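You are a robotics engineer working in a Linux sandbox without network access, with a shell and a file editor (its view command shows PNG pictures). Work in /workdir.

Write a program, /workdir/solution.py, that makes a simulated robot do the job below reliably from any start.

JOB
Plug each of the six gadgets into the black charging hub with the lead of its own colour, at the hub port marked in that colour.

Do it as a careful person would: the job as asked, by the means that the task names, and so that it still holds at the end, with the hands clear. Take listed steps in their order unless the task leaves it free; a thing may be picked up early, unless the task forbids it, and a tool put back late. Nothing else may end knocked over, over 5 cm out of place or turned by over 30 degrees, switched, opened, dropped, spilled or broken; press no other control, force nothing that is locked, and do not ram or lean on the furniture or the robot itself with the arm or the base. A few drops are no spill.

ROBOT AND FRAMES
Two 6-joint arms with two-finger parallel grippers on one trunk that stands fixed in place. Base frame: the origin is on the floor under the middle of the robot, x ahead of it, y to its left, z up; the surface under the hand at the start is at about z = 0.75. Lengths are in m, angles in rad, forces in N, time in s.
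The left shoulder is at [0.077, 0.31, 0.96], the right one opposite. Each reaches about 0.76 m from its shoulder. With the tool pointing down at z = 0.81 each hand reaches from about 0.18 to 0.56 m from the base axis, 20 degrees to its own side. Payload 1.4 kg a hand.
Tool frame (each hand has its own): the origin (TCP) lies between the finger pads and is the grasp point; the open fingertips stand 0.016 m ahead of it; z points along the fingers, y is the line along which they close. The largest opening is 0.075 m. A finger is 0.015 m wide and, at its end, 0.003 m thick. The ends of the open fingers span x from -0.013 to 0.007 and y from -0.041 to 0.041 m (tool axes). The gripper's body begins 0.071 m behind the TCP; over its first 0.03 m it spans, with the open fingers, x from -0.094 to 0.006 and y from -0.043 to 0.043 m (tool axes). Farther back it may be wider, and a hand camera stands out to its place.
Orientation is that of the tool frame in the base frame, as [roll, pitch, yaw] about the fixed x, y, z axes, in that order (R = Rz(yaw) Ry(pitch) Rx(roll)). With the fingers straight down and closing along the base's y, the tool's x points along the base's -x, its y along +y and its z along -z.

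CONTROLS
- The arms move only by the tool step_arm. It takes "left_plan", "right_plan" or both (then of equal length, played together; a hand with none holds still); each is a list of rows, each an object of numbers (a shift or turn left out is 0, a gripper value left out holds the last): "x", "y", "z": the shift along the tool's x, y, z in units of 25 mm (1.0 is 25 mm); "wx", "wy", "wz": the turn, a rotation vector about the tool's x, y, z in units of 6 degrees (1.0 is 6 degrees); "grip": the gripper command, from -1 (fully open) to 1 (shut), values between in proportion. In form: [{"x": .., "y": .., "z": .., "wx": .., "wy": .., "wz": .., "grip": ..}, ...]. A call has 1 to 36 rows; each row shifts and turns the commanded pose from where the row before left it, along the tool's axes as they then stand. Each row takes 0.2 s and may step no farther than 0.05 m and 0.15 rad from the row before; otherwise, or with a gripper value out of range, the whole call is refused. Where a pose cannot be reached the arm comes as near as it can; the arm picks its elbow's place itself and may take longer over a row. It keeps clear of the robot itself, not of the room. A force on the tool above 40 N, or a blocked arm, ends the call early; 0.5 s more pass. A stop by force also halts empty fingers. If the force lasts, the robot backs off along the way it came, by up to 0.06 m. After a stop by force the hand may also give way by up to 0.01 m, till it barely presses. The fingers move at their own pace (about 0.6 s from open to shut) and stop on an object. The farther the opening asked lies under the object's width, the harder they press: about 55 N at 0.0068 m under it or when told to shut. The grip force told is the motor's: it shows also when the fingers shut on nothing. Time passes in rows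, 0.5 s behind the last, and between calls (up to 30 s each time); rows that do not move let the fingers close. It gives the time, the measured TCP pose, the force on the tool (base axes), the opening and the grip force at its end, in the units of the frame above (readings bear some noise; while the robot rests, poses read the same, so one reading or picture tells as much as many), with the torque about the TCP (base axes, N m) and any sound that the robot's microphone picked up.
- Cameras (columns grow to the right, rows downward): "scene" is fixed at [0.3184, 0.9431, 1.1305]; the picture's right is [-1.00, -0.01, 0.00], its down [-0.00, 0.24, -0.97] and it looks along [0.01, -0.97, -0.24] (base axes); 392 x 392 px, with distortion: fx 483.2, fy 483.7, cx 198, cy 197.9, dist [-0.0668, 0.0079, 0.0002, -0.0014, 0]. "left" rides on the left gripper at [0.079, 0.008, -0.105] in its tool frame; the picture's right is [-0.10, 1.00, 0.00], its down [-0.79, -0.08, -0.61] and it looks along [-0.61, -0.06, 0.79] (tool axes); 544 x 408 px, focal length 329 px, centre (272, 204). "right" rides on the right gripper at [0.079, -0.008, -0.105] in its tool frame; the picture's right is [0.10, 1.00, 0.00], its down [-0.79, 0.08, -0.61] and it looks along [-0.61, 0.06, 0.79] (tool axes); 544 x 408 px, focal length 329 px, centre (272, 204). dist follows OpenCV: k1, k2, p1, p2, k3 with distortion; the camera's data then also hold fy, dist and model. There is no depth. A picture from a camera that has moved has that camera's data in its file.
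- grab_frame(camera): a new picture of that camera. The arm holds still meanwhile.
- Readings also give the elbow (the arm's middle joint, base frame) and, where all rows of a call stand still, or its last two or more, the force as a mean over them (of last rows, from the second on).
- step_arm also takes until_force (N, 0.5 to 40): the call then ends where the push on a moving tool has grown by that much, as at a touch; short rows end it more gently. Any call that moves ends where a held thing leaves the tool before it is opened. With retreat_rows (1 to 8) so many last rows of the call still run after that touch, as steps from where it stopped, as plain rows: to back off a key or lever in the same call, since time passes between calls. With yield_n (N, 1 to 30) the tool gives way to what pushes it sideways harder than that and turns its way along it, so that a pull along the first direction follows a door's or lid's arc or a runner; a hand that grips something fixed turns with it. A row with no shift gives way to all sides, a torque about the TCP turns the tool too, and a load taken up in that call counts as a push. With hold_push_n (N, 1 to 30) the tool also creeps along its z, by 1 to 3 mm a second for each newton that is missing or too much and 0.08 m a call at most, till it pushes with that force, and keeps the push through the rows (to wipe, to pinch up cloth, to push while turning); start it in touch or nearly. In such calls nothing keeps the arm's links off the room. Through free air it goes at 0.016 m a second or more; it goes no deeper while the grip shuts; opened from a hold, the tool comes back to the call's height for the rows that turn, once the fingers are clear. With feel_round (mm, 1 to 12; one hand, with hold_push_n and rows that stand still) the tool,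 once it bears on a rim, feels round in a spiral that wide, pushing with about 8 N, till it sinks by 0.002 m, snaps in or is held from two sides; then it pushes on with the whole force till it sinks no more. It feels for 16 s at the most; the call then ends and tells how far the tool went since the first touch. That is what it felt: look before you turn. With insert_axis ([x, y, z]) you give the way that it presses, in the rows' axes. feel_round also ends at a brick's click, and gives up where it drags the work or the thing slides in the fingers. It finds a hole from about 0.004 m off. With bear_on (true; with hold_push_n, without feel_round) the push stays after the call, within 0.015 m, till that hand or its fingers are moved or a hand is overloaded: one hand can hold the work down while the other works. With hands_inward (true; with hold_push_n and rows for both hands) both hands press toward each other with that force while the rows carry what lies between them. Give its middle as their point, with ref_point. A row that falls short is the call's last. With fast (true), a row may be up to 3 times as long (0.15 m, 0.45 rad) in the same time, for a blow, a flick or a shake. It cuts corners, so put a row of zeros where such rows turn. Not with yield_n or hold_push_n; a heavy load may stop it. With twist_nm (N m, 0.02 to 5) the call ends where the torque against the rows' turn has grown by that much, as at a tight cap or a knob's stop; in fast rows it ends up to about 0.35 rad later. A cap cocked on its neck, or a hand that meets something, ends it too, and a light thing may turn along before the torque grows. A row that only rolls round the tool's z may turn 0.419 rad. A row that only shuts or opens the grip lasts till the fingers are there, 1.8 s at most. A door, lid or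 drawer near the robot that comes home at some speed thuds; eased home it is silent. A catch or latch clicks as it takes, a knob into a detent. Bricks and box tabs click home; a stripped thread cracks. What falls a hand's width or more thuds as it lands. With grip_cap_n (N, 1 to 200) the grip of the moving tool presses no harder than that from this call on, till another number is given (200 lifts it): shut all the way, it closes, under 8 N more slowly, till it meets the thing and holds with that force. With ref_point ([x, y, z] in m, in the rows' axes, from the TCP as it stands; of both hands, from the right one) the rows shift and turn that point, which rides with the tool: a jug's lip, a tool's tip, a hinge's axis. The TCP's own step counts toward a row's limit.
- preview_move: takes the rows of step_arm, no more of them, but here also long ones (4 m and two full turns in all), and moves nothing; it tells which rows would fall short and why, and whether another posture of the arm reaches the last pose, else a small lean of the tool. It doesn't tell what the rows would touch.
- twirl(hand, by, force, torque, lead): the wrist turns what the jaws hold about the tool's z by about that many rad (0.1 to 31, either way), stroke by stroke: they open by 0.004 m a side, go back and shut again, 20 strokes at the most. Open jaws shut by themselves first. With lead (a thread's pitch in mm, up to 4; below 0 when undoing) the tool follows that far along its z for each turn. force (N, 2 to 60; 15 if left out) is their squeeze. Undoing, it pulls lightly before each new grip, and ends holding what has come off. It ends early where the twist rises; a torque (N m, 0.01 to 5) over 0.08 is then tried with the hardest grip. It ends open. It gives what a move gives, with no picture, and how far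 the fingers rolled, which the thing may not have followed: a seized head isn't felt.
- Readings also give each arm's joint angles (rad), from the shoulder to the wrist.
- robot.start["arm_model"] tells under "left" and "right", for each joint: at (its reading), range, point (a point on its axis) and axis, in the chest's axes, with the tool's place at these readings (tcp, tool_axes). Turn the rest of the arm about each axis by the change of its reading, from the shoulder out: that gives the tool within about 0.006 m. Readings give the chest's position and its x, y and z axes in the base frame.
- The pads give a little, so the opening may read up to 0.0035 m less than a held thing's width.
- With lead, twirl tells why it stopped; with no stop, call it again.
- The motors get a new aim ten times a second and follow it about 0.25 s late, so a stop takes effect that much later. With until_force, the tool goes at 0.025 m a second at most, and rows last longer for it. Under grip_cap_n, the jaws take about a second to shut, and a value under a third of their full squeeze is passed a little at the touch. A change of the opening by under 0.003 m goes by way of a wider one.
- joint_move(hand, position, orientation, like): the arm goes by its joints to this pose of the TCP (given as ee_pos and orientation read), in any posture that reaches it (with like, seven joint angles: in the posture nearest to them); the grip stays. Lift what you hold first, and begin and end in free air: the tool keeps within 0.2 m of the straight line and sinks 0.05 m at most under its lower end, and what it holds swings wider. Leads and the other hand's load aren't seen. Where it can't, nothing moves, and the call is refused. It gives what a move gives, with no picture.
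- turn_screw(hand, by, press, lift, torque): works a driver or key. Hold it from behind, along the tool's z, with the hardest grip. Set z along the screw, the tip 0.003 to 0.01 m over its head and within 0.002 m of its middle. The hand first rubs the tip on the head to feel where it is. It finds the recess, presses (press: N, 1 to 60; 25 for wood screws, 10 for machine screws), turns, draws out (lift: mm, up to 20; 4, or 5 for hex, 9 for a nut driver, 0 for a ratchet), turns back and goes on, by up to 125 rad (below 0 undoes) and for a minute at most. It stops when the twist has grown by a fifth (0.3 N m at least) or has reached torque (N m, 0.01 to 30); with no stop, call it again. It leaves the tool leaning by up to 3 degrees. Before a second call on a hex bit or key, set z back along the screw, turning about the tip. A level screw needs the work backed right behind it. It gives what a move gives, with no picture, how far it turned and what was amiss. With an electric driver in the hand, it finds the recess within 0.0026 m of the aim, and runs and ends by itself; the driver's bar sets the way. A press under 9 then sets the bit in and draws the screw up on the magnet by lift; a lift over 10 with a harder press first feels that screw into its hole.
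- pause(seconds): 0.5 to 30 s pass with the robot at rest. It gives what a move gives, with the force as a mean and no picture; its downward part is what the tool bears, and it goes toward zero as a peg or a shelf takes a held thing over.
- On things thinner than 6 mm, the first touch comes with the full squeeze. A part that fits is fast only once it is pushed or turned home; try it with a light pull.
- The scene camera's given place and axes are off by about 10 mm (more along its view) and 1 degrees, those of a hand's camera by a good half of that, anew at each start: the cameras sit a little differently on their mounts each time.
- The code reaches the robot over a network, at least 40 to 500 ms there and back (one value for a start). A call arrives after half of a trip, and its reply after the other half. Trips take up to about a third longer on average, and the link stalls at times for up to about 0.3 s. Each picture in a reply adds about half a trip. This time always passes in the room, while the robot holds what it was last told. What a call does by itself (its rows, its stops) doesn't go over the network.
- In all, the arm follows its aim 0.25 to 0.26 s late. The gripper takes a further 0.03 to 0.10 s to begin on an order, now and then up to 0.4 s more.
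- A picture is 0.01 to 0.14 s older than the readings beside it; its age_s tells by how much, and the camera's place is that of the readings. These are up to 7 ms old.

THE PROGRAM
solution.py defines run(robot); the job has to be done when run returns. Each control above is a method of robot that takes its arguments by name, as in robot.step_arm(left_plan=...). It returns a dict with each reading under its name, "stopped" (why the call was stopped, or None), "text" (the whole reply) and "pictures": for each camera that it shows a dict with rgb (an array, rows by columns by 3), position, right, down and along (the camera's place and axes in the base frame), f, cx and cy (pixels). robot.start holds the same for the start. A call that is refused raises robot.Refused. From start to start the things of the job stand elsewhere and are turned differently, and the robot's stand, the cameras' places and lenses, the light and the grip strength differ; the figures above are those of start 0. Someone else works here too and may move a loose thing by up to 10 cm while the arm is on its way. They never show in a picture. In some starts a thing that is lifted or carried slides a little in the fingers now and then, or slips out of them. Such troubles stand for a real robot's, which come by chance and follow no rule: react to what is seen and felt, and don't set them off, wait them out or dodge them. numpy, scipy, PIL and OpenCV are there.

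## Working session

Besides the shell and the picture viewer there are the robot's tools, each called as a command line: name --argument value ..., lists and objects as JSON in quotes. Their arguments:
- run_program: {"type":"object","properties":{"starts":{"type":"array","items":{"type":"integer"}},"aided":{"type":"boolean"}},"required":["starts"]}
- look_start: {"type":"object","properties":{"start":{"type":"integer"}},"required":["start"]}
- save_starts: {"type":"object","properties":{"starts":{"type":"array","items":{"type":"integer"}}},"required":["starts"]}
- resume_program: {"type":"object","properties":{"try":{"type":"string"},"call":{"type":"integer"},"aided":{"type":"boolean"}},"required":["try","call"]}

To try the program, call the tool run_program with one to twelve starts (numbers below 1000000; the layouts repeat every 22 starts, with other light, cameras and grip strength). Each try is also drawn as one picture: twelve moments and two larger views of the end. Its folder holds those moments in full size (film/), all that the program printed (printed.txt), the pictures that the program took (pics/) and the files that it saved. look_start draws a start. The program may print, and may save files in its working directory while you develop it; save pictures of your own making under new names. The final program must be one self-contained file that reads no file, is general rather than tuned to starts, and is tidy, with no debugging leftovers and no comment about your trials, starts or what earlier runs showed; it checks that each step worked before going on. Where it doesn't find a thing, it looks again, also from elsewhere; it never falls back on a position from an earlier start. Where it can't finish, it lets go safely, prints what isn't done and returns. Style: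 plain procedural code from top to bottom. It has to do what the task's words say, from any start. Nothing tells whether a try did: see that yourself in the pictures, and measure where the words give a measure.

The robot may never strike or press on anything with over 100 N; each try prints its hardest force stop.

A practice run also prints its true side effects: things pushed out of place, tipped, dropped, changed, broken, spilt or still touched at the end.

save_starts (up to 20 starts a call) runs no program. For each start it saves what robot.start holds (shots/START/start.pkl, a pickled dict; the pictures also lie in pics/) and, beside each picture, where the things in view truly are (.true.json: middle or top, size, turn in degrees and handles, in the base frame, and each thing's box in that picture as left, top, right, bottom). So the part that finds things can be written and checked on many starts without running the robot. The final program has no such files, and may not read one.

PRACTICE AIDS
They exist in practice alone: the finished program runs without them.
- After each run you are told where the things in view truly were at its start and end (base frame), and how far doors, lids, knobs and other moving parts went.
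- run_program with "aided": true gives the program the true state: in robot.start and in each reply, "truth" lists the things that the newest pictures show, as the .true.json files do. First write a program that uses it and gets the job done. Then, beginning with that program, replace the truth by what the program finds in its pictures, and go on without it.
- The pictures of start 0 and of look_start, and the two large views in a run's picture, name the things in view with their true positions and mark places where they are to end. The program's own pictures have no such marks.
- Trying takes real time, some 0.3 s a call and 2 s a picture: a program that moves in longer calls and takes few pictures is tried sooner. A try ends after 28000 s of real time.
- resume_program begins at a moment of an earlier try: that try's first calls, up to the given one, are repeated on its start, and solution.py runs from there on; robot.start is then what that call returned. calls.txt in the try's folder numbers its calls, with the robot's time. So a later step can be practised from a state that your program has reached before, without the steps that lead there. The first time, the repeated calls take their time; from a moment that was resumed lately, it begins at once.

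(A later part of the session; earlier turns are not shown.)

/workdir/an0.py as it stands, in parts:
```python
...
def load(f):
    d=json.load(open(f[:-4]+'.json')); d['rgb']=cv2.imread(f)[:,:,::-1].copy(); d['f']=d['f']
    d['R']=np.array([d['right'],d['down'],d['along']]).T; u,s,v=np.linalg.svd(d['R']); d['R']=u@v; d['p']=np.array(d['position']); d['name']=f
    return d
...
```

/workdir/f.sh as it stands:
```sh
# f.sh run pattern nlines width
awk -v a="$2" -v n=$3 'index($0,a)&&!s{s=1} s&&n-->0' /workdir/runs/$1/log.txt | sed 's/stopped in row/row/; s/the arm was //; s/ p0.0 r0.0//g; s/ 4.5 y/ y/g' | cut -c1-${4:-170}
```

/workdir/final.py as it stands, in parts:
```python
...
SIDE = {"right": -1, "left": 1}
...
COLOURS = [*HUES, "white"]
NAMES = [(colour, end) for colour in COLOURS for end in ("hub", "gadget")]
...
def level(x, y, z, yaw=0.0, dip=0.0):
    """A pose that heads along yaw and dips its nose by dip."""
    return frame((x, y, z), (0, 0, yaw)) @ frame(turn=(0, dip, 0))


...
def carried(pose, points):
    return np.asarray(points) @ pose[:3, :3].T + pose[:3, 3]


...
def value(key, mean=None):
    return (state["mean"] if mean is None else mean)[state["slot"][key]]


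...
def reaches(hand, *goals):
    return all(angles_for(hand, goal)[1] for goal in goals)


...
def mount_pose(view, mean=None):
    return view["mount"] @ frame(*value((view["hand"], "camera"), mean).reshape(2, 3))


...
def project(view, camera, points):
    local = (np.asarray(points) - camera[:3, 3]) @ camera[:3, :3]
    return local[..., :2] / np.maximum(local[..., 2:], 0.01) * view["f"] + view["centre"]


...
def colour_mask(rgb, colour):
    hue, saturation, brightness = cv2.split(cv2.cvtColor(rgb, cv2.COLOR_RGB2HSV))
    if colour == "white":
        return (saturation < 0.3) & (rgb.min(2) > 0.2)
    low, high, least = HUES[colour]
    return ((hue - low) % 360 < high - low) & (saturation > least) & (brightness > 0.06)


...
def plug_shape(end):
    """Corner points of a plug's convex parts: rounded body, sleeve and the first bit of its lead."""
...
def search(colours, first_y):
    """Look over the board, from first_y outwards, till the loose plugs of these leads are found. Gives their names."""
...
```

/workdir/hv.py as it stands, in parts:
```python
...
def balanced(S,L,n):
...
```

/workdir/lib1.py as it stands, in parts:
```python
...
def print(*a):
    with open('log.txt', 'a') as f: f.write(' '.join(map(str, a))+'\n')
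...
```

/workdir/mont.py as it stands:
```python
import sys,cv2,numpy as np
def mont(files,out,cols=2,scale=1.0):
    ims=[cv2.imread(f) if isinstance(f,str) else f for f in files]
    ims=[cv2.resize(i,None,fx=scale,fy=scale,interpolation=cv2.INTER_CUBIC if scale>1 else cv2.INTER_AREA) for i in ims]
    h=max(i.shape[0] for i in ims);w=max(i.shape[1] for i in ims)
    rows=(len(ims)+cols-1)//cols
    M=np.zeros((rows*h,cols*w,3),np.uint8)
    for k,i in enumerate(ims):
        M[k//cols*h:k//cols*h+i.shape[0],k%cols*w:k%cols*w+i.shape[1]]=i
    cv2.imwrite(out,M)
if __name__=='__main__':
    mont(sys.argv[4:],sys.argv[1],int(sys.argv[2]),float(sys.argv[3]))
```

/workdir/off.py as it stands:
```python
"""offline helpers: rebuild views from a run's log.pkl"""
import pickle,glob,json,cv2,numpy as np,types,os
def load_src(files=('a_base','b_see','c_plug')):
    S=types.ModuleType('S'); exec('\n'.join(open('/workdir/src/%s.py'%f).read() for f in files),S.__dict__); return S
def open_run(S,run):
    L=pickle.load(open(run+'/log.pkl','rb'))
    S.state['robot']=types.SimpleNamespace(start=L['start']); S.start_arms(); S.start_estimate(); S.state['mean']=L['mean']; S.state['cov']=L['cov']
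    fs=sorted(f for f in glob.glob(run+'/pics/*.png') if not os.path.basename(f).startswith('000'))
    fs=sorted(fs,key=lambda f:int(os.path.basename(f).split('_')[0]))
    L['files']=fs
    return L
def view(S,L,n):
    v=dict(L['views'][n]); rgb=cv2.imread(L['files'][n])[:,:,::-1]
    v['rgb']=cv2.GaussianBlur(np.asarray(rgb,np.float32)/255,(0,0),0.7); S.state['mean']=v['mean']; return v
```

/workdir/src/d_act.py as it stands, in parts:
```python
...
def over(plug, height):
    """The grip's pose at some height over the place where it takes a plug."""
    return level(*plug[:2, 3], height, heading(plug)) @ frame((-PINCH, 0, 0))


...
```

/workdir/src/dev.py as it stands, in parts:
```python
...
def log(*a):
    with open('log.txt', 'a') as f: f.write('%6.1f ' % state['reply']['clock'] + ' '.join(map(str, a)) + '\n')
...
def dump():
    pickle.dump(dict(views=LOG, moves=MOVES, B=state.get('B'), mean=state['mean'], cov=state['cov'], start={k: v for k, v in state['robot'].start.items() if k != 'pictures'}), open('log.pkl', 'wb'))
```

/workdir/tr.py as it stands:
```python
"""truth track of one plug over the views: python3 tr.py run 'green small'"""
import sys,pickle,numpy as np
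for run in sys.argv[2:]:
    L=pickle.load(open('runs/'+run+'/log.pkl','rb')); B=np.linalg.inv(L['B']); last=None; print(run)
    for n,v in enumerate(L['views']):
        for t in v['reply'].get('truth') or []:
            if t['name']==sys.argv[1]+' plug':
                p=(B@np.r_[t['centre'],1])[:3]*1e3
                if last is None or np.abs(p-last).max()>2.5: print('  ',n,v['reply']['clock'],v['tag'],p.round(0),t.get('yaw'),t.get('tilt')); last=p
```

```bash
cd /workdir && sh f.sh 019_start117 ' 230.2 see' 3; sh f.sh 019_start117 '== Bs!' 18; sh f.sh 019_start108 '== Bu175' 22; cat > pv.py <<'E'
"""upright hand pictures by view number: python3 pv.py out cols scale run:n,n,n ..."""
import sys,glob,os,cv2,numpy as np
T=[]; cols=int(sys.argv[2]); sc=float(sys.argv[3])
for a in sys.argv[4:]:
    run,ns=a.split(':')
    fs=sorted((f for f in glob.glob('runs/'+run+'/pics/*.png') if not os.path.basename(f).startswith('000')),key=lambda f:int(os.path.basename(f).split('_')[0]))
    for n in ns.split(','):
        im=cv2.imread(fs[int(n)])[::-1,::-1][100:]; im=cv2.resize(np.clip(im*1.3,0,255).astype(np.uint8),None,fx=sc,fy=sc); cv2.putText(im,run[9:]+':'+n,(3,14),0,.5,(255,255,255)); T.append(im)
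while len(T)%cols: T.append(T[0]*0)
cv2.imwrite(sys.argv[1],np.vstack([np.hstack(T[i:i+cols]) for i in range(0,len(T),cols)]))
E
python3 pv.py v/p.png 3 0.9 019_start117:42,43,46 019_start108:42,43,46 019_start116:86,89,90
```

```text
 230.2 == Bs! left call 148
 232.7   innov 43 3 [-0.6 -1.4 -0.2]
 232.7  see 43 ['0.97/0.83', '0.79/0.92'] Bs (-89.5 210.1 y9.8) true (-94.2 210.1 5 y10 t89 h10) Bu (-100.6 172.8 y13.7) true (-112.3 176.1 11 y13 t93 h16)
 238.6   picked 0.0112 z 3.6 (-95.2 210.1 25 y10 t89 h9)
 242.4  held 45 w 0.0112 guess [9.5 2.5] fit [8.  2.5] pitch 0.0 (-77.1 300.0 36.3 y0.2 p-0.3 r0.5) true (-81.0 300.0 35 y-0 t89 h9) own False 1
 245.7    near [-11.7   0.6   3.9] (-28.0 300.9 41 y-0 t89 h10) 
 248.3    touch [-4.6  0.9  4.3] (-21.0 300.9 41 y-0 t90 h9) [-1.5, 0.5, 0.6]
 249.7    slide [-3.1  0.8 -0.2] (-20.0 300.9 37 y-0 t90 h10) [-4.3, 1.5, 2.1]
 251.5    slide [-2.5  0.7 -1.1] (-19.0 300.9 37 y-0 t90 h9) [-6.0, 0.8, 5.9]
 254.2    push 10.5 [2.6 1.  1.1] (-16.0 300.9 37 y-0 t90 h10) [-10.1, -0.3, 0.1]
 256.2        ['heard: snap']
 256.2    push 12.5 [7.5 0.8 1.1] (-12.0 300.9 37 y-0 t91 h10) [-8.6, 0.5, -0.4]
 258.4    ease [ 2.9  1.4 -0.5] (-14.0 300.9 37 y-0 t91 h10) [2.5, -1.4, -0.7]
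 261.2   done (-14.0 300.9 37 y-0 t91 h10)
 263.5  see 46 ['0.69/0.84'] Bu (-104.3 183.3 8.0 y-36.0 p0.0 r57.3) true (-105.3 181.1 5 y-37 t87 h10)
 263.5 == Bu265 left call 170
 266.4  see 47 ['0.93/0.77'] Bu (-100.2 177.7 y-37.3) true (-105.3 181.1 5 y-37 t87 h10)
 271.9   picked 0.015 z 4.0 (-106.3 180.1 25 y-38 t87 h10)
 240.0 == Bu175 left call 139
 243.8  see 41 ['0.90/0.77'] Bu (-61.1 -68.5 y-46.3) true (-63.1 -65.9 4 y-47 t90 h9)
 250.6   picked 0.0149 z 4.3 (-63.2 -67.9 24 y-46 t90 h9)
 258.9   done (-113.0 174.2 11 y11 t93 h14)
 260.8  see 42 ['0.97/0.84', '0.81/0.91'] Bs (-90.1 211.1 y8.6) true (-94.0 211.2 5 y10 t89 h10) Bu (-103.6 171.3 y11.1) true (-113.0 174.2 11 y11 t93 h14)
 260.8 == Bs! left call 151
 263.8  see 43 ['0.97/0.85', '0.76/0.88'] Bs (-88.3 212.2 y9.8) true (-94.0 211.2 5 y10 t89 h10) Bu (-99.6 170.3 y9.8) true (-113.0 174.2 11 y11 t93 h14)
 270.4   picked 0.0112 z 4.3 (-93.9 212.2 25 y10 t89 h9)
 274.9  held 45 w 0.0112 guess [10.3  2.5] fit [8.5 1.8] pitch -1.5 (-81.1 301.1 35.1 y0.0 p-2.0 r0.3) true (-85.0 300.8 34 y-0 t88 h10) own False 1
 278.5    near [-11.4   1.5   5.3] (-28.9 301.7 43 y1 t91 h10) 
 281.4    near [-11.7   1.8   3.5] (-28.9 300.7 41 y-0 t91 h10) 
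 284.2    near [-11.7   0.8   3.5] (-29.0 299.7 41 y-0 t91 h10) 
 287.0    touch [-3.9 -0.5  5. ] (-21.0 299.3 43 y-0 t91 h9) [-0.1, -0.5, 0.1]
 288.7    slide [-2.   0.8 -1.3] (-19.0 300.2 37 y-0 t91 h9) [-3.8, -0.6, 0.8]
 290.8    slide [-1.5  0.4 -2.1] (-19.0 300.2 36 y-0 t91 h10) [-4.6, 0.5, 6.8]
 294.0    push 10.5 [3.3 0.1 0.1] (-16.0 300.0 37 y-0 t91 h10) [-6.6, 0.1, 0.5]
 296.3        ['heard: snap']
 296.3    push 12.5 [8.  0.6 0.1] (-12.0 299.8 37 y-0 t92 h10) [-8.1, -0.1, -2.1]
 298.6    ease [ 3.6  0.2 -1.7] (-13.0 299.9 37 y-0 t91 h10) [1.1, 0.1, -0.6]
 301.5   done (-13.0 299.9 37 y-0 t91 h10)
 303.9  see 46 ['0.74/0.88'] Bu (-104.6 185.7 8.0 y-31.3 p0.0 r57.3) true (-105.5 183.8 5 y-33 t87 h10)
 303.9 == Bu265 left call 177
```

View /workdir/v/p.png

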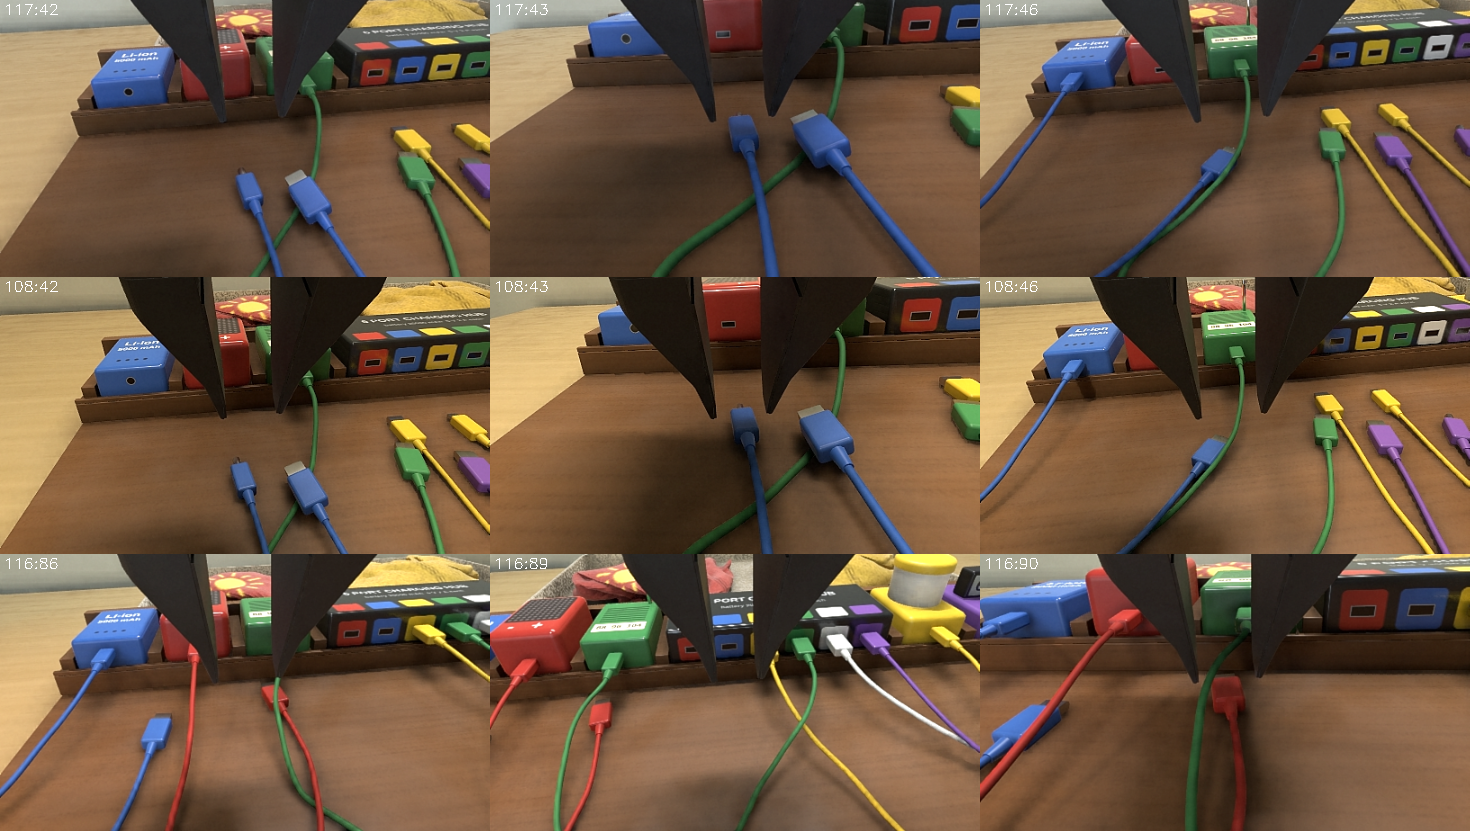

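```bash
cd /workdir && grep -h -A5 '== Ru1[89]' runs/019_*/log.txt | grep done | cut -c8-60 | tr '\n' ';'; echo; for r in runs/019_*; do grep -B1 -m1 '== Ru!' $r/log.txt | head -1 | sed 's/.*true//' | tr '\n' ';'; done; echo; python3 tr.py 'yellow small' 019_start108; python3 pv.py v/p.png 3 0.9 019_start116:54,83,84 019_start102:83,86,87 019_start108:66,67,68 019_start101:82,86,90
```

```text
  done (-70.6 182.2 5 y-5 t86 h12);  done (-72.6 187.3 14 y-0 t98 h18);  done (-80.1 189.1 5 y-0 t85 h13);  done (-63.7 180.0 5 y-9 t88 h10);  done (-84.1 190.6 8 y2 t91 h11);  done (-59.7 182.0 5 y-9 t88 h10);  done (-82.1 191.8 14 y4 t99 h16);  done (-79.4 189.4 14 y1 t98 h17);  done (-73.3 185.1 5 y-1 t88 h10);  done (-73.3 194.0 5 y-0 t86 h12);  done (-79.5 188.1 5 y1 t85 h13);  done (-77.0 183.4 5 y-3 t88 h10);
 (-67.4 179.4 4 y-6 t90 h9); (-83.9 173.5 13 y-2 t99 h21); (-65.2 180.0 4 y-9 t90 h9); (-61.7 179.0 4 y-10 t90 h9); (-58.7 180.9 4 y-9 t90 h9); (-96.7 173.3 13 y-3 t99 h18); 668.6 found Ru (-39.6 163.0 4.5 y9.8 p0.0 r0.0); (-43.3 195.9 8 y-21 t72 h22); (-65.7 177.0 4 y-8 t90 h9); (-45.6 157.6 5 y9 t89 h9);
019_start108
   0 5.8 None [-64.  30.   4.] -87.0 90
   56 410.8 Rs! [-72.  -4.   4.] -118.0 90
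   68 525.0 Ps! [ -49. -220.   29.] -136.0 15
   69 527.1 Ps! [ -63. -263.   10.] -144.0 62
   70 554.1 Ps! [ -15. -268.   10.] -167.0 66
   72 568.1 Pu! [ -22. -268.   12.] -147.0 52
   73 570.2 Pu! [ -24. -265.   11.] -147.0 58
```

View /workdir/v/p.png

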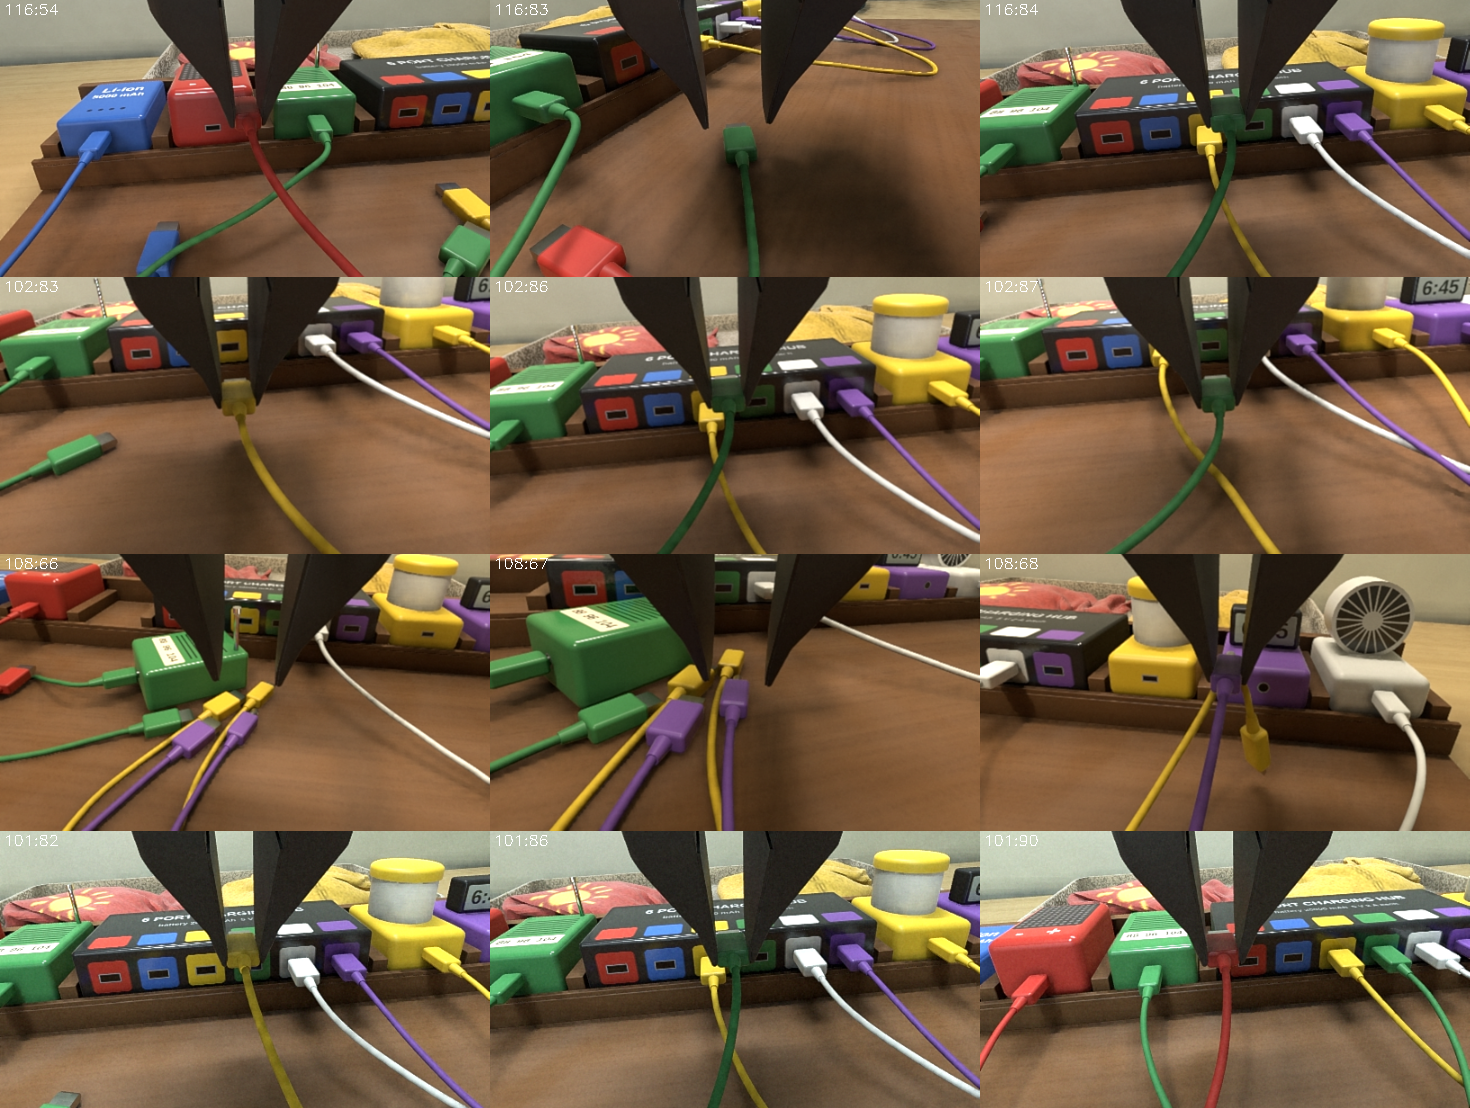

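```bash
cd /workdir && python3 - <<'E'
from off import *
np.set_printoptions(precision=2,suppress=True,linewidth=200)
S=load_src(('a_base','b_see','c_plug','d_act','e_plan'))
for run in ('019_start112','018_start21','019_start101','018_start3'):
    L=open_run(S,'runs/'+run); mid=np.mean([S.value(n)[1] for n in S.NAMES[::2]]); print(run,S.value('rack'),round(mid,3))
    for hand,side in S.SIDE.items():
        out=[]
        for y in (-150,-115,-70,-35,0,55,115):
            ok=[a for a in range(-90,91,5) if S.reaches(hand,*(S.over(S.level(-0.085,mid+side*y/1e3,0,side*np.radians(a)),h) for h in (0.004,0.068)))]
            out.append('%d:%s'%(side*y,'%d..%d'%(min(ok),max(ok)) if ok else '-'))
        print('  ',hand,*out)
print(np.array(L['start']['arm_model']['left']['range']).T)
E
sh f.sh 019_start112 '== Ru!' 14;  sh f.sh 019_start102 '== Ru!' 14; grep -h NONE runs/019_*/log.txt | cut -c1-120
```

```text
019_start112 [0.48 0.   0.75 0.04] -0.06
   right 150:-90..40 115:-90..50 70:-90..60 35:-90..65 0:-90..70 -55:-90..75 -115:-90..85
   left -150:- -115:-90..-20 -70:-90..10 -35:-90..25 0:-90..40 55:-90..60 115:-90..65
018_start21 [0.54 0.   0.75 0.03] -0.069
   right 150:-90..25 115:-90..40 70:-90..50 35:-90..60 0:-90..70 -55:-90..75 -115:-90..85
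   left -150:- -115:- -70:-85..-15 -35:-90..10 0:-90..25 55:-90..45 115:-90..65
019_start101 [ 0.48  0.    0.76 -0.06] 0.129
   right 150:- 115:- 70:-85..-35 35:-90..-10 0:-90..10 -55:-90..40 -115:-90..50
   left -150:-90..60 -115:-90..65 -70:-90..65 -35:-90..70 0:-90..75 55:-90..85 115:-90..90
018_start3 [ 0.54 -0.    0.76  0.  ] 0.093
   right 150:- 115:- 70:-70..-30 35:-90..0 0:-90..15 -55:-90..40 -115:-90..60
   left -150:-90..30 -115:-90..45 -70:-90..60 -35:-90..70 0:-90..70 55:-90..80 115:-90..85
[[-2.58 -1.54  0.    0.03 -1.54  0.03 -2.06]
 [ 3.02  2.06  0.    3.05  1.54  3.11  2.06]]
 913.8 == Ru! left call 452
 917.0  see 92 ['0.99/0.83'] Ru (-78.2 171.0 y-1.3) true (-96.7 173.3 13 y-3 t99 h18)
 925.0   picked 0.0148 z 3.9 (-95.8 171.2 38 y-3 t99 h16)
 930.0  held 94 w 0.0148 guess [9.2 2.5] fit [6.2 6.5] pitch 6.7 (-78.7 83.7 39.1 y-0.1 p6.3 r0.2) true (-94.7 83.2 43 y-2 t98 h15) own False 0
 934.6    near [-12.8  -0.9   4.6] (-39.7 82.4 49 y-1 t92 h10) 
 937.6    touch [ 1.8 -1.4  5. ] (-24.6 82.9 49 y-1 t94 h12) [1.0, -1.3, -0.8]
 940.0    slide [ 3.5 -0.5  4.5] (-23.7 81.8 50 y-1 t93 h11) [-5.4, 0.8, 4.6]
 942.3    slide [ 3.2 -0.7  3.8] (-23.7 81.8 50 y-1 t93 h11) [-3.1, 1.1, 7.2]
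 945.5    push 10.5 [6.4 0.2 5.6] (-23.7 81.8 50 y-1 t93 h12) [-12.3, 0.7, 2.3]
 947.8    push 12.5 [7.  0.3 6.1] (-23.7 81.8 50 y-1 t93 h11) [-12.5, -0.2, 3.8]
 950.3    push 14.5 [7.7 0.6 5.8] (-23.7 81.8 50 y-1 t93 h12) [-15.4, 0.7, 5.0]
 952.7    push 17 [8.3 0.7 5.8] (-23.7 81.8 50 y-1 t93 h12) [-18.6, 1.2, 3.8]
 955.1    push 19 [8.7 0.8 6. ] (-23.7 81.8 50 y-1 t93 h12) [-20.6, 2.3, 3.9]
 958.3    ease [3.7 1.6 3.1] (-24.6 82.9 48 y-1 t92 h11) [-2.1, 0.5, 0.2]
 889.0 == Ru! left call 428
 892.3  see 89 ['0.98/0.80'] Ru (-68.5 173.9 y2.1) true (-83.9 173.5 13 y-2 t99 h21)
 900.6   picked 0.0172 z 4.5 (-81.9 174.5 35 y-1 t100 h22)
 908.6   done (-91.7 181.7 14 y-3 t100 h21)
 910.8  see 90 ['0.99/0.80'] Ru (-79.9 181.5 y1.3) true (-91.7 181.7 14 y-3 t100 h21)
 910.8 == Ru! left call 440
 914.1  see 91 ['0.98/0.84'] Ru (-74.3 181.5 y2.1) true (-91.7 181.7 14 y-3 t100 h21)
 922.2   picked 0.0169 z 4.5 (-89.7 181.7 35 y-3 t100 h22)
 930.1   done (-92.8 180.7 14 y-5 t100 h21)
 932.2  see 92 ['0.98/0.80'] Ru (-82.0 179.7 y0.0) true (-92.8 180.7 14 y-5 t100 h21)
 932.2 == Ru! left call 452
 935.5  see 93 ['0.99/0.84'] Ru (-75.3 179.9 y0.0) true (-92.8 180.7 14 y-5 t100 h21)
 943.5   picked 0.0169 z 4.5 (-90.8 179.7 34 y-5 t99 h21)
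 951.5   done (-92.8 180.7 14 y-5 t99 h21)
 454.2  held 65 w 0.0112 guess [10.2  2.5] NONE true - own False 2
 477.3  held 69 w 0.0112 guess [8.2 2.5] NONE true - own False 2
 500.6  held 73 w 0.0112 guess [9.2 2.5] NONE true - own False 2
 523.4  held 77 w 0.0112 guess [8.9 2.5] NONE true - own False 2
 546.5  held 81 w 0.0112 guess [9.5 2.5] NONE true - own False 2
 680.6  held 92 w 0.0147 guess [8.  2.5] NONE true (-75.9 85.1 37 y1 t92 h10) own True 1
 706.9  held 93 w 0.015 guess [11.4  2.5] NONE true (-78.6 83.0 43 y1 t69 h23) own False 0
 393.6  held 61 w 0.0146 guess [10.3  2.5] NONE true - own True 6
 450.0  held 69 w 0.0113 guess [10.1  2.5] NONE true - own True 3
 737.3  held 99 w 0.0146 guess [10.1  2.5] NONE true (-79.2 86.4 35 y-0 t90 h10) own True 1
```

```bash
cd /workdir && python3 hv.py v/h.png 019_start114:65 019_start119:61 019_start119:69 019_start119:99 019_start116:92 019_start112:94 019_start117:37 019_start101:65 019_start105:65; grep -h ' held ' runs/019_*/log.txt | python3 -c "
import sys,re,numpy as np
R=[]
for l in sys.stdin:
    m=re.search(r'guess \[(.*?)\] fit \[(.*?)\] pitch (\S+) \((\S+) (\S+) (\S+) .*true \((\S+) (\S+) (\S+) \S+ t(\S+)',l)
    if m: g=list(map(float,(m[1]+' '+m[2]).split()))+[float(x) for x in m.groups()[2:]]; R.append([g[2]-g[0],g[3]-g[1],g[4],g[8]-g[5],g[10]-g[7],g[11]-90-g[4]])
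R=np.array(R); print(len(R)); print(np.percentile(R,[2,10,50,90,98],axis=0).round(1))"
```

```text
108
[[-2.4 -1.5 -3.1 -7.1 -2.8 -3. ]
 [-1.5 -1.  -2.  -6.  -2.3 -1.4]
 [-0.4  0.  -0.9 -3.  -1.4  0.3]
 [ 0.4  0.8  0.  -1.5 -0.5  1.7]
 [ 1.1  1.1  0.3 -0.8  0.2  2.5]]
```

View /workdir/v/h.png

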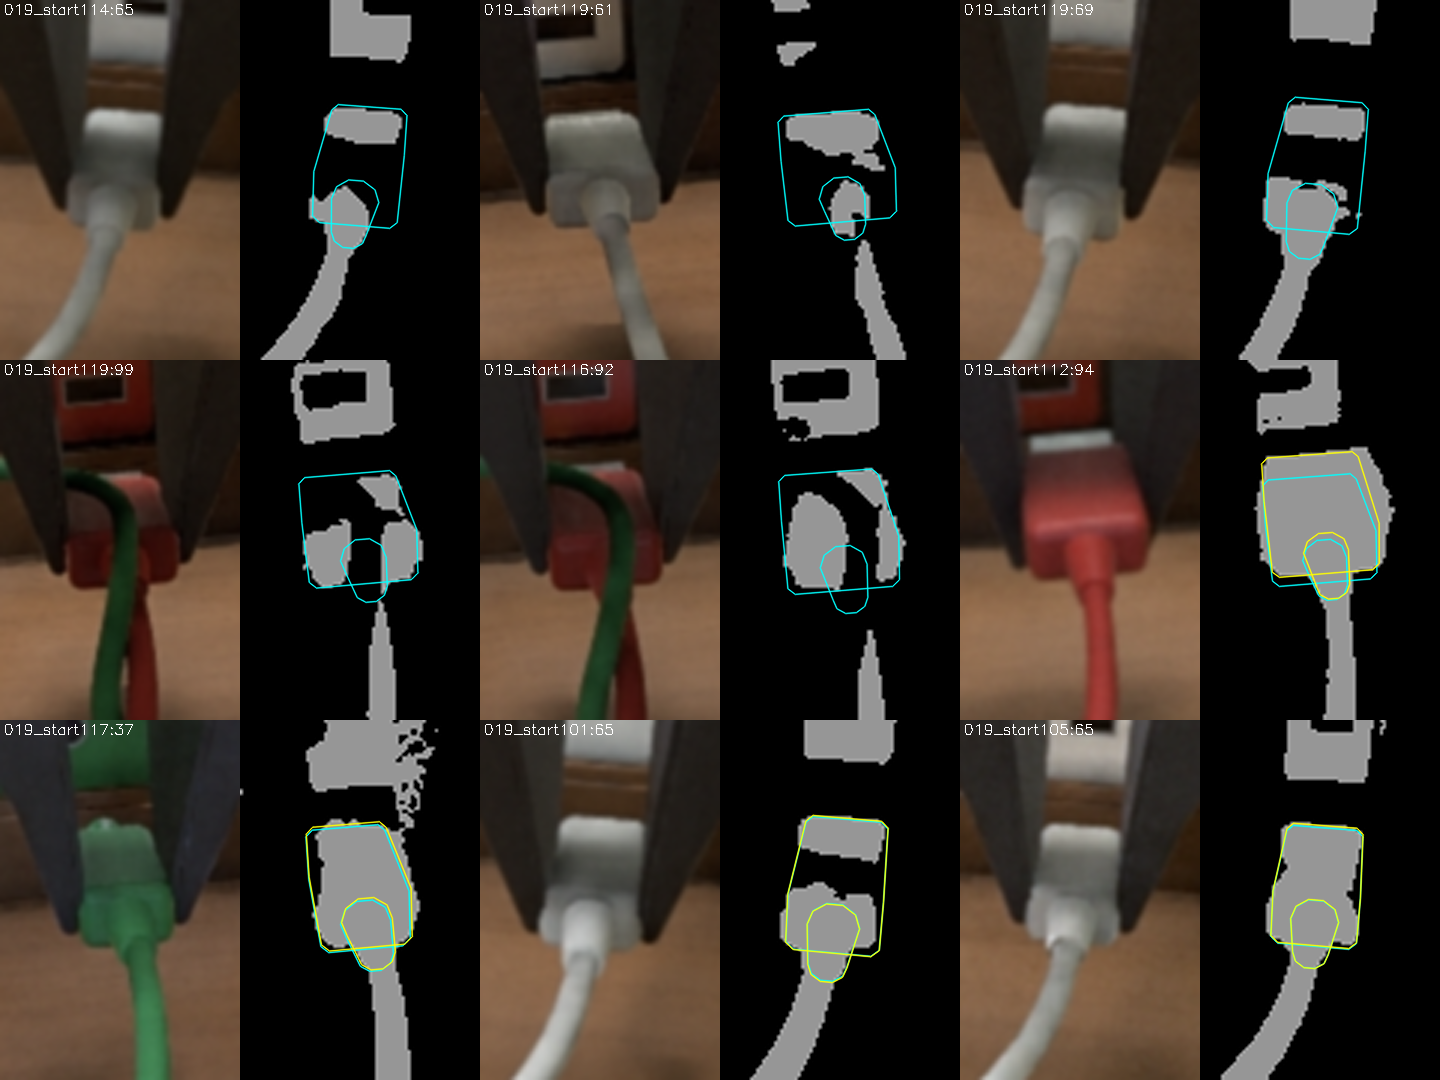

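```bash
cd /workdir && python3 - <<'E'
import pickle,numpy as np
np.set_printoptions(precision=1,suppress=True,linewidth=200)
for run in ('019_start107','019_start102','019_start117'):
    L=pickle.load(open('runs/'+run+'/log.pkl','rb')); M=L['moves']
    for i,m in enumerate(M):
        if not m['ok']:
            for k in M[i-2:i+2]: print(run[9:],k['t'],k['tag'],k['ok'],k['stride'],k['pose'][:3,3]*1e3,k['F'],(k['aim']-k['q'])*1e3)
            print()
E
grep -n -E ' 27[0-3]\.' runs/019_start107/calls.txt | cut -c1-250
cat > th.py <<'E'
from hv import *
import glob,multiprocessing as mp,pickle
def go(run):
    L=open_run(S,run); out=[]
    for n,v in enumerate(L['views'][:130]):
        if 'guess' not in v: continue
        v=balanced(S,L,n); pose=v['held'] if v['held'] is not None else v['guess']
        o=np.zeros(v['rgb'].shape[:2],np.uint8)
        cv2.fillConvexPoly(o,cv2.convexHull(S.project(v,S.mount_pose(v),S.carried(v['guess'],S.plug_shape(v['name'][1])[0])).round().astype(np.int32)),1)
        out.append((run[5:],n,v['name'][0],v['rgb'][o>0]))
    return out
with mp.Pool(8) as p: R=sum(p.map(go,sorted(glob.glob('runs/01[89]_*'))),[])
pickle.dump(R,open('th.pkl','wb'))
E
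python3 th.py; python3 - <<'E'
from hv import *
import pickle
R=pickle.load(open('th.pkl','rb'))
for own in S.COLOURS:
    g=[r for r in R if r[2]==own]; F=np.array([[S.colour_mask(r[3][None],c).mean() for c in S.COLOURS] for r in g])
    print(own,len(g),'own min %.2f'%F[:,S.COLOURS.index(own)].min(),' | '.join('%s %s'%(c,np.sort(F[:,i])[[-5,-3,-2,-1]].round(2)) for i,c in enumerate(S.COLOURS) if c!=own and F[:,i].max()>0.02))
g=[cv2.cvtColor(r[3][None],cv2.COLOR_RGB2HSV)[0] for r in R if r[2]=='white']
print('white sat p90',np.sort([np.percentile(h[:,1],90) for h in g])[-5:],'val p10',np.sort([np.percentile(h[:,2],10) for h in g])[:5])
E
```

```text
107 269.3 Bu175 True 0.04 [-115.   209.2   15.3] [-0.7, 0.5, -0.2] [ 2.2  2.3  7.5 -4.6  1.9  3.3]
107 270.9 Bu175 True 0.012 [-113.3  210.6    6.5] [-3.2, 0.6, 5.7] [  0.   21.1   9.9 -12.8  -6.    2. ]
107 272.1 Bu175 False 0.04 [-113.2  211.9    5.2] [-1.4, 0.2, 0.5] [ 3.2 17.4  8.6 -8.3 -3.8  3.8]
107 273.7 Bu175 True 0.015 [-120.2  210.6   29.1] [0.4, -0.3, -0.5] [  2.3 -14.6   5.3   5.9  10.6   4.4]

102 456.4 Rs! True 0.03 [-15.3 311.5  35.6] [-8.3, 0.1, -0.4] [   0.9  -15.8  -43.4 -216.    -2.2    4.5]
102 459.0 Rs! True 0.03 [-13.9 311.3  35.8] [-10.8, -0.6, 0.3] [   1.8  -19.5  -49.9 -254.3   -3.8    1.8]
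102 462.2 Rs! False 0.03 [-15.6 311.5  34.3] [-0.6, -0.3, 1.9] [   3.2  -24.7  -56.9 -303.6   -5.     6.3]
102 464.4 Rs! True 0.02 [-14.5 311.5  34.3] [1.3, -0.4, -0.9] [ 0.3 -6.8  0.1 20.7 -0.3  2.3]

102 487.4 Ru190 True 0.04 [-84.9 273.7  15.6] [-0.8, -0.4, 0.6] [-1.2  5.9 -5.8 32.9 -4.  -2.7]
102 489.2 Ru190 True 0.012 [-79.  272.7   5.8] [-2.0, -0.7, 4.6] [-1.7 14.9  4.3 39.8 12.  -4.3]
102 490.5 Ru190 False 0.04 [-78.7 272.3   5.2] [0.6, 0.1, -0.5] [-5.1 11.5  5.4 42.3 12.8 -4.6]
102 492.3 Ru190 True 0.015 [-90.5 272.6  28.3] [-0.3, -0.8, -0.1] [  2.4 -10.   -5.6   3.6  -0.8   7.6]

117 683.8 Ru! True 0.04 [-35.1 143.5  35.9] [-1.6, 0.6, 8.1] [ 3.3 26.  23.   0.   9.5  0.7]
117 687.1 Ru! True 0.012 [-24.1 130.2  35.6] [-2.0, 1.7, 8.5] [10.2 45.3 29.6 21.8 -7.9 11.5]
117 688.3 Ru! False 0.012 [-18.5 127.8  25.7] [0.7, -0.6, -0.8] [ 12.5  70.8  54.9  49.8 -36.    7.1]
117 689.3 Ru! True 0.04 [-18.6 127.4  25.3] [-0.5, 0.4, -0.1] [-0.7  1.3 -4.4  7.5  2.8  1.3]

117 709.2 Ru! True 0.04 [-81.6  27.   34.8] [-3.7, 1.5, 11.3] [ -9.1  62.6  12.1 -27.5 -15.7   7.5]
117 710.6 Ru! True 0.012 [-81.2  26.5  32.6] [-10.4, 3.2, 22.3] [-20.6 111.9  26.1 -71.3 -40.1  15.8]
117 711.4 Ru! False 0.04 [-80.4  25.4  32.7] [0.3, -0.1, 0.2] [-27.1 107.3  31.8 -71.5 -53.8  20.3]
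117 712.8 Ru! True 0.015 [-84.8  27.2  42.7] [-0.6, 0.1, 0.0] [  6.1 -20.   -6.9  17.5   7.9  -2. ]

144:144 270.9 s step_arm
145:145 272.1 s step_arm
146:146 273.7 s step_arm
red 50 own min 0.45 yellow [0.   0.01 0.01 0.02] | green [0.   0.12 0.14 0.25] | white [0.03 0.04 0.04 0.04]
yellow 25 own min 0.86 white [0.01 0.01 0.02 0.02]
green 35 own min 0.84 yellow [0.02 0.02 0.02 0.03] | white [0.04 0.05 0.06 0.07]
blue 31 own min 0.61 purple [0.02 0.02 0.02 0.05] | white [0.04 0.05 0.05 0.05]
purple 26 own min 0.80 red [0.02 0.02 0.02 0.02] | white [0.05 0.06 0.06 0.06]
white 45 own min 0.39 
white sat p90 [0.24257073 0.25289148 0.26400217 0.32932362 0.3685786 ] val p10 [0.10224514 0.11728337 0.12889916 0.13860485 0.13861905]
```

```bash
cd /workdir && cat > pk.sh <<'E'
# pk.sh runprefix pattern -> run:n of the pick view
for r in runs/$1*; do n=$(grep -A2 -m1 "== $2" $r/log.txt | grep -m1 ' see ' | awk '{print $3}'); [ -n "$n" ] && echo -n "${r#runs/}:$n "; done
E
python3 pv.py v/p.png 4 0.68 $(sh pk.sh 019_start10[157] 'Ru!') $(sh pk.sh 019_start11[18] 'Ru!') $(sh pk.sh 019_start10[157] 'Bu!') $(sh pk.sh 019_start10[1257] 'Ps-11') $(sh pk.sh 019_start10[1257] 'Pu!')
```

```text
(no output)
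```

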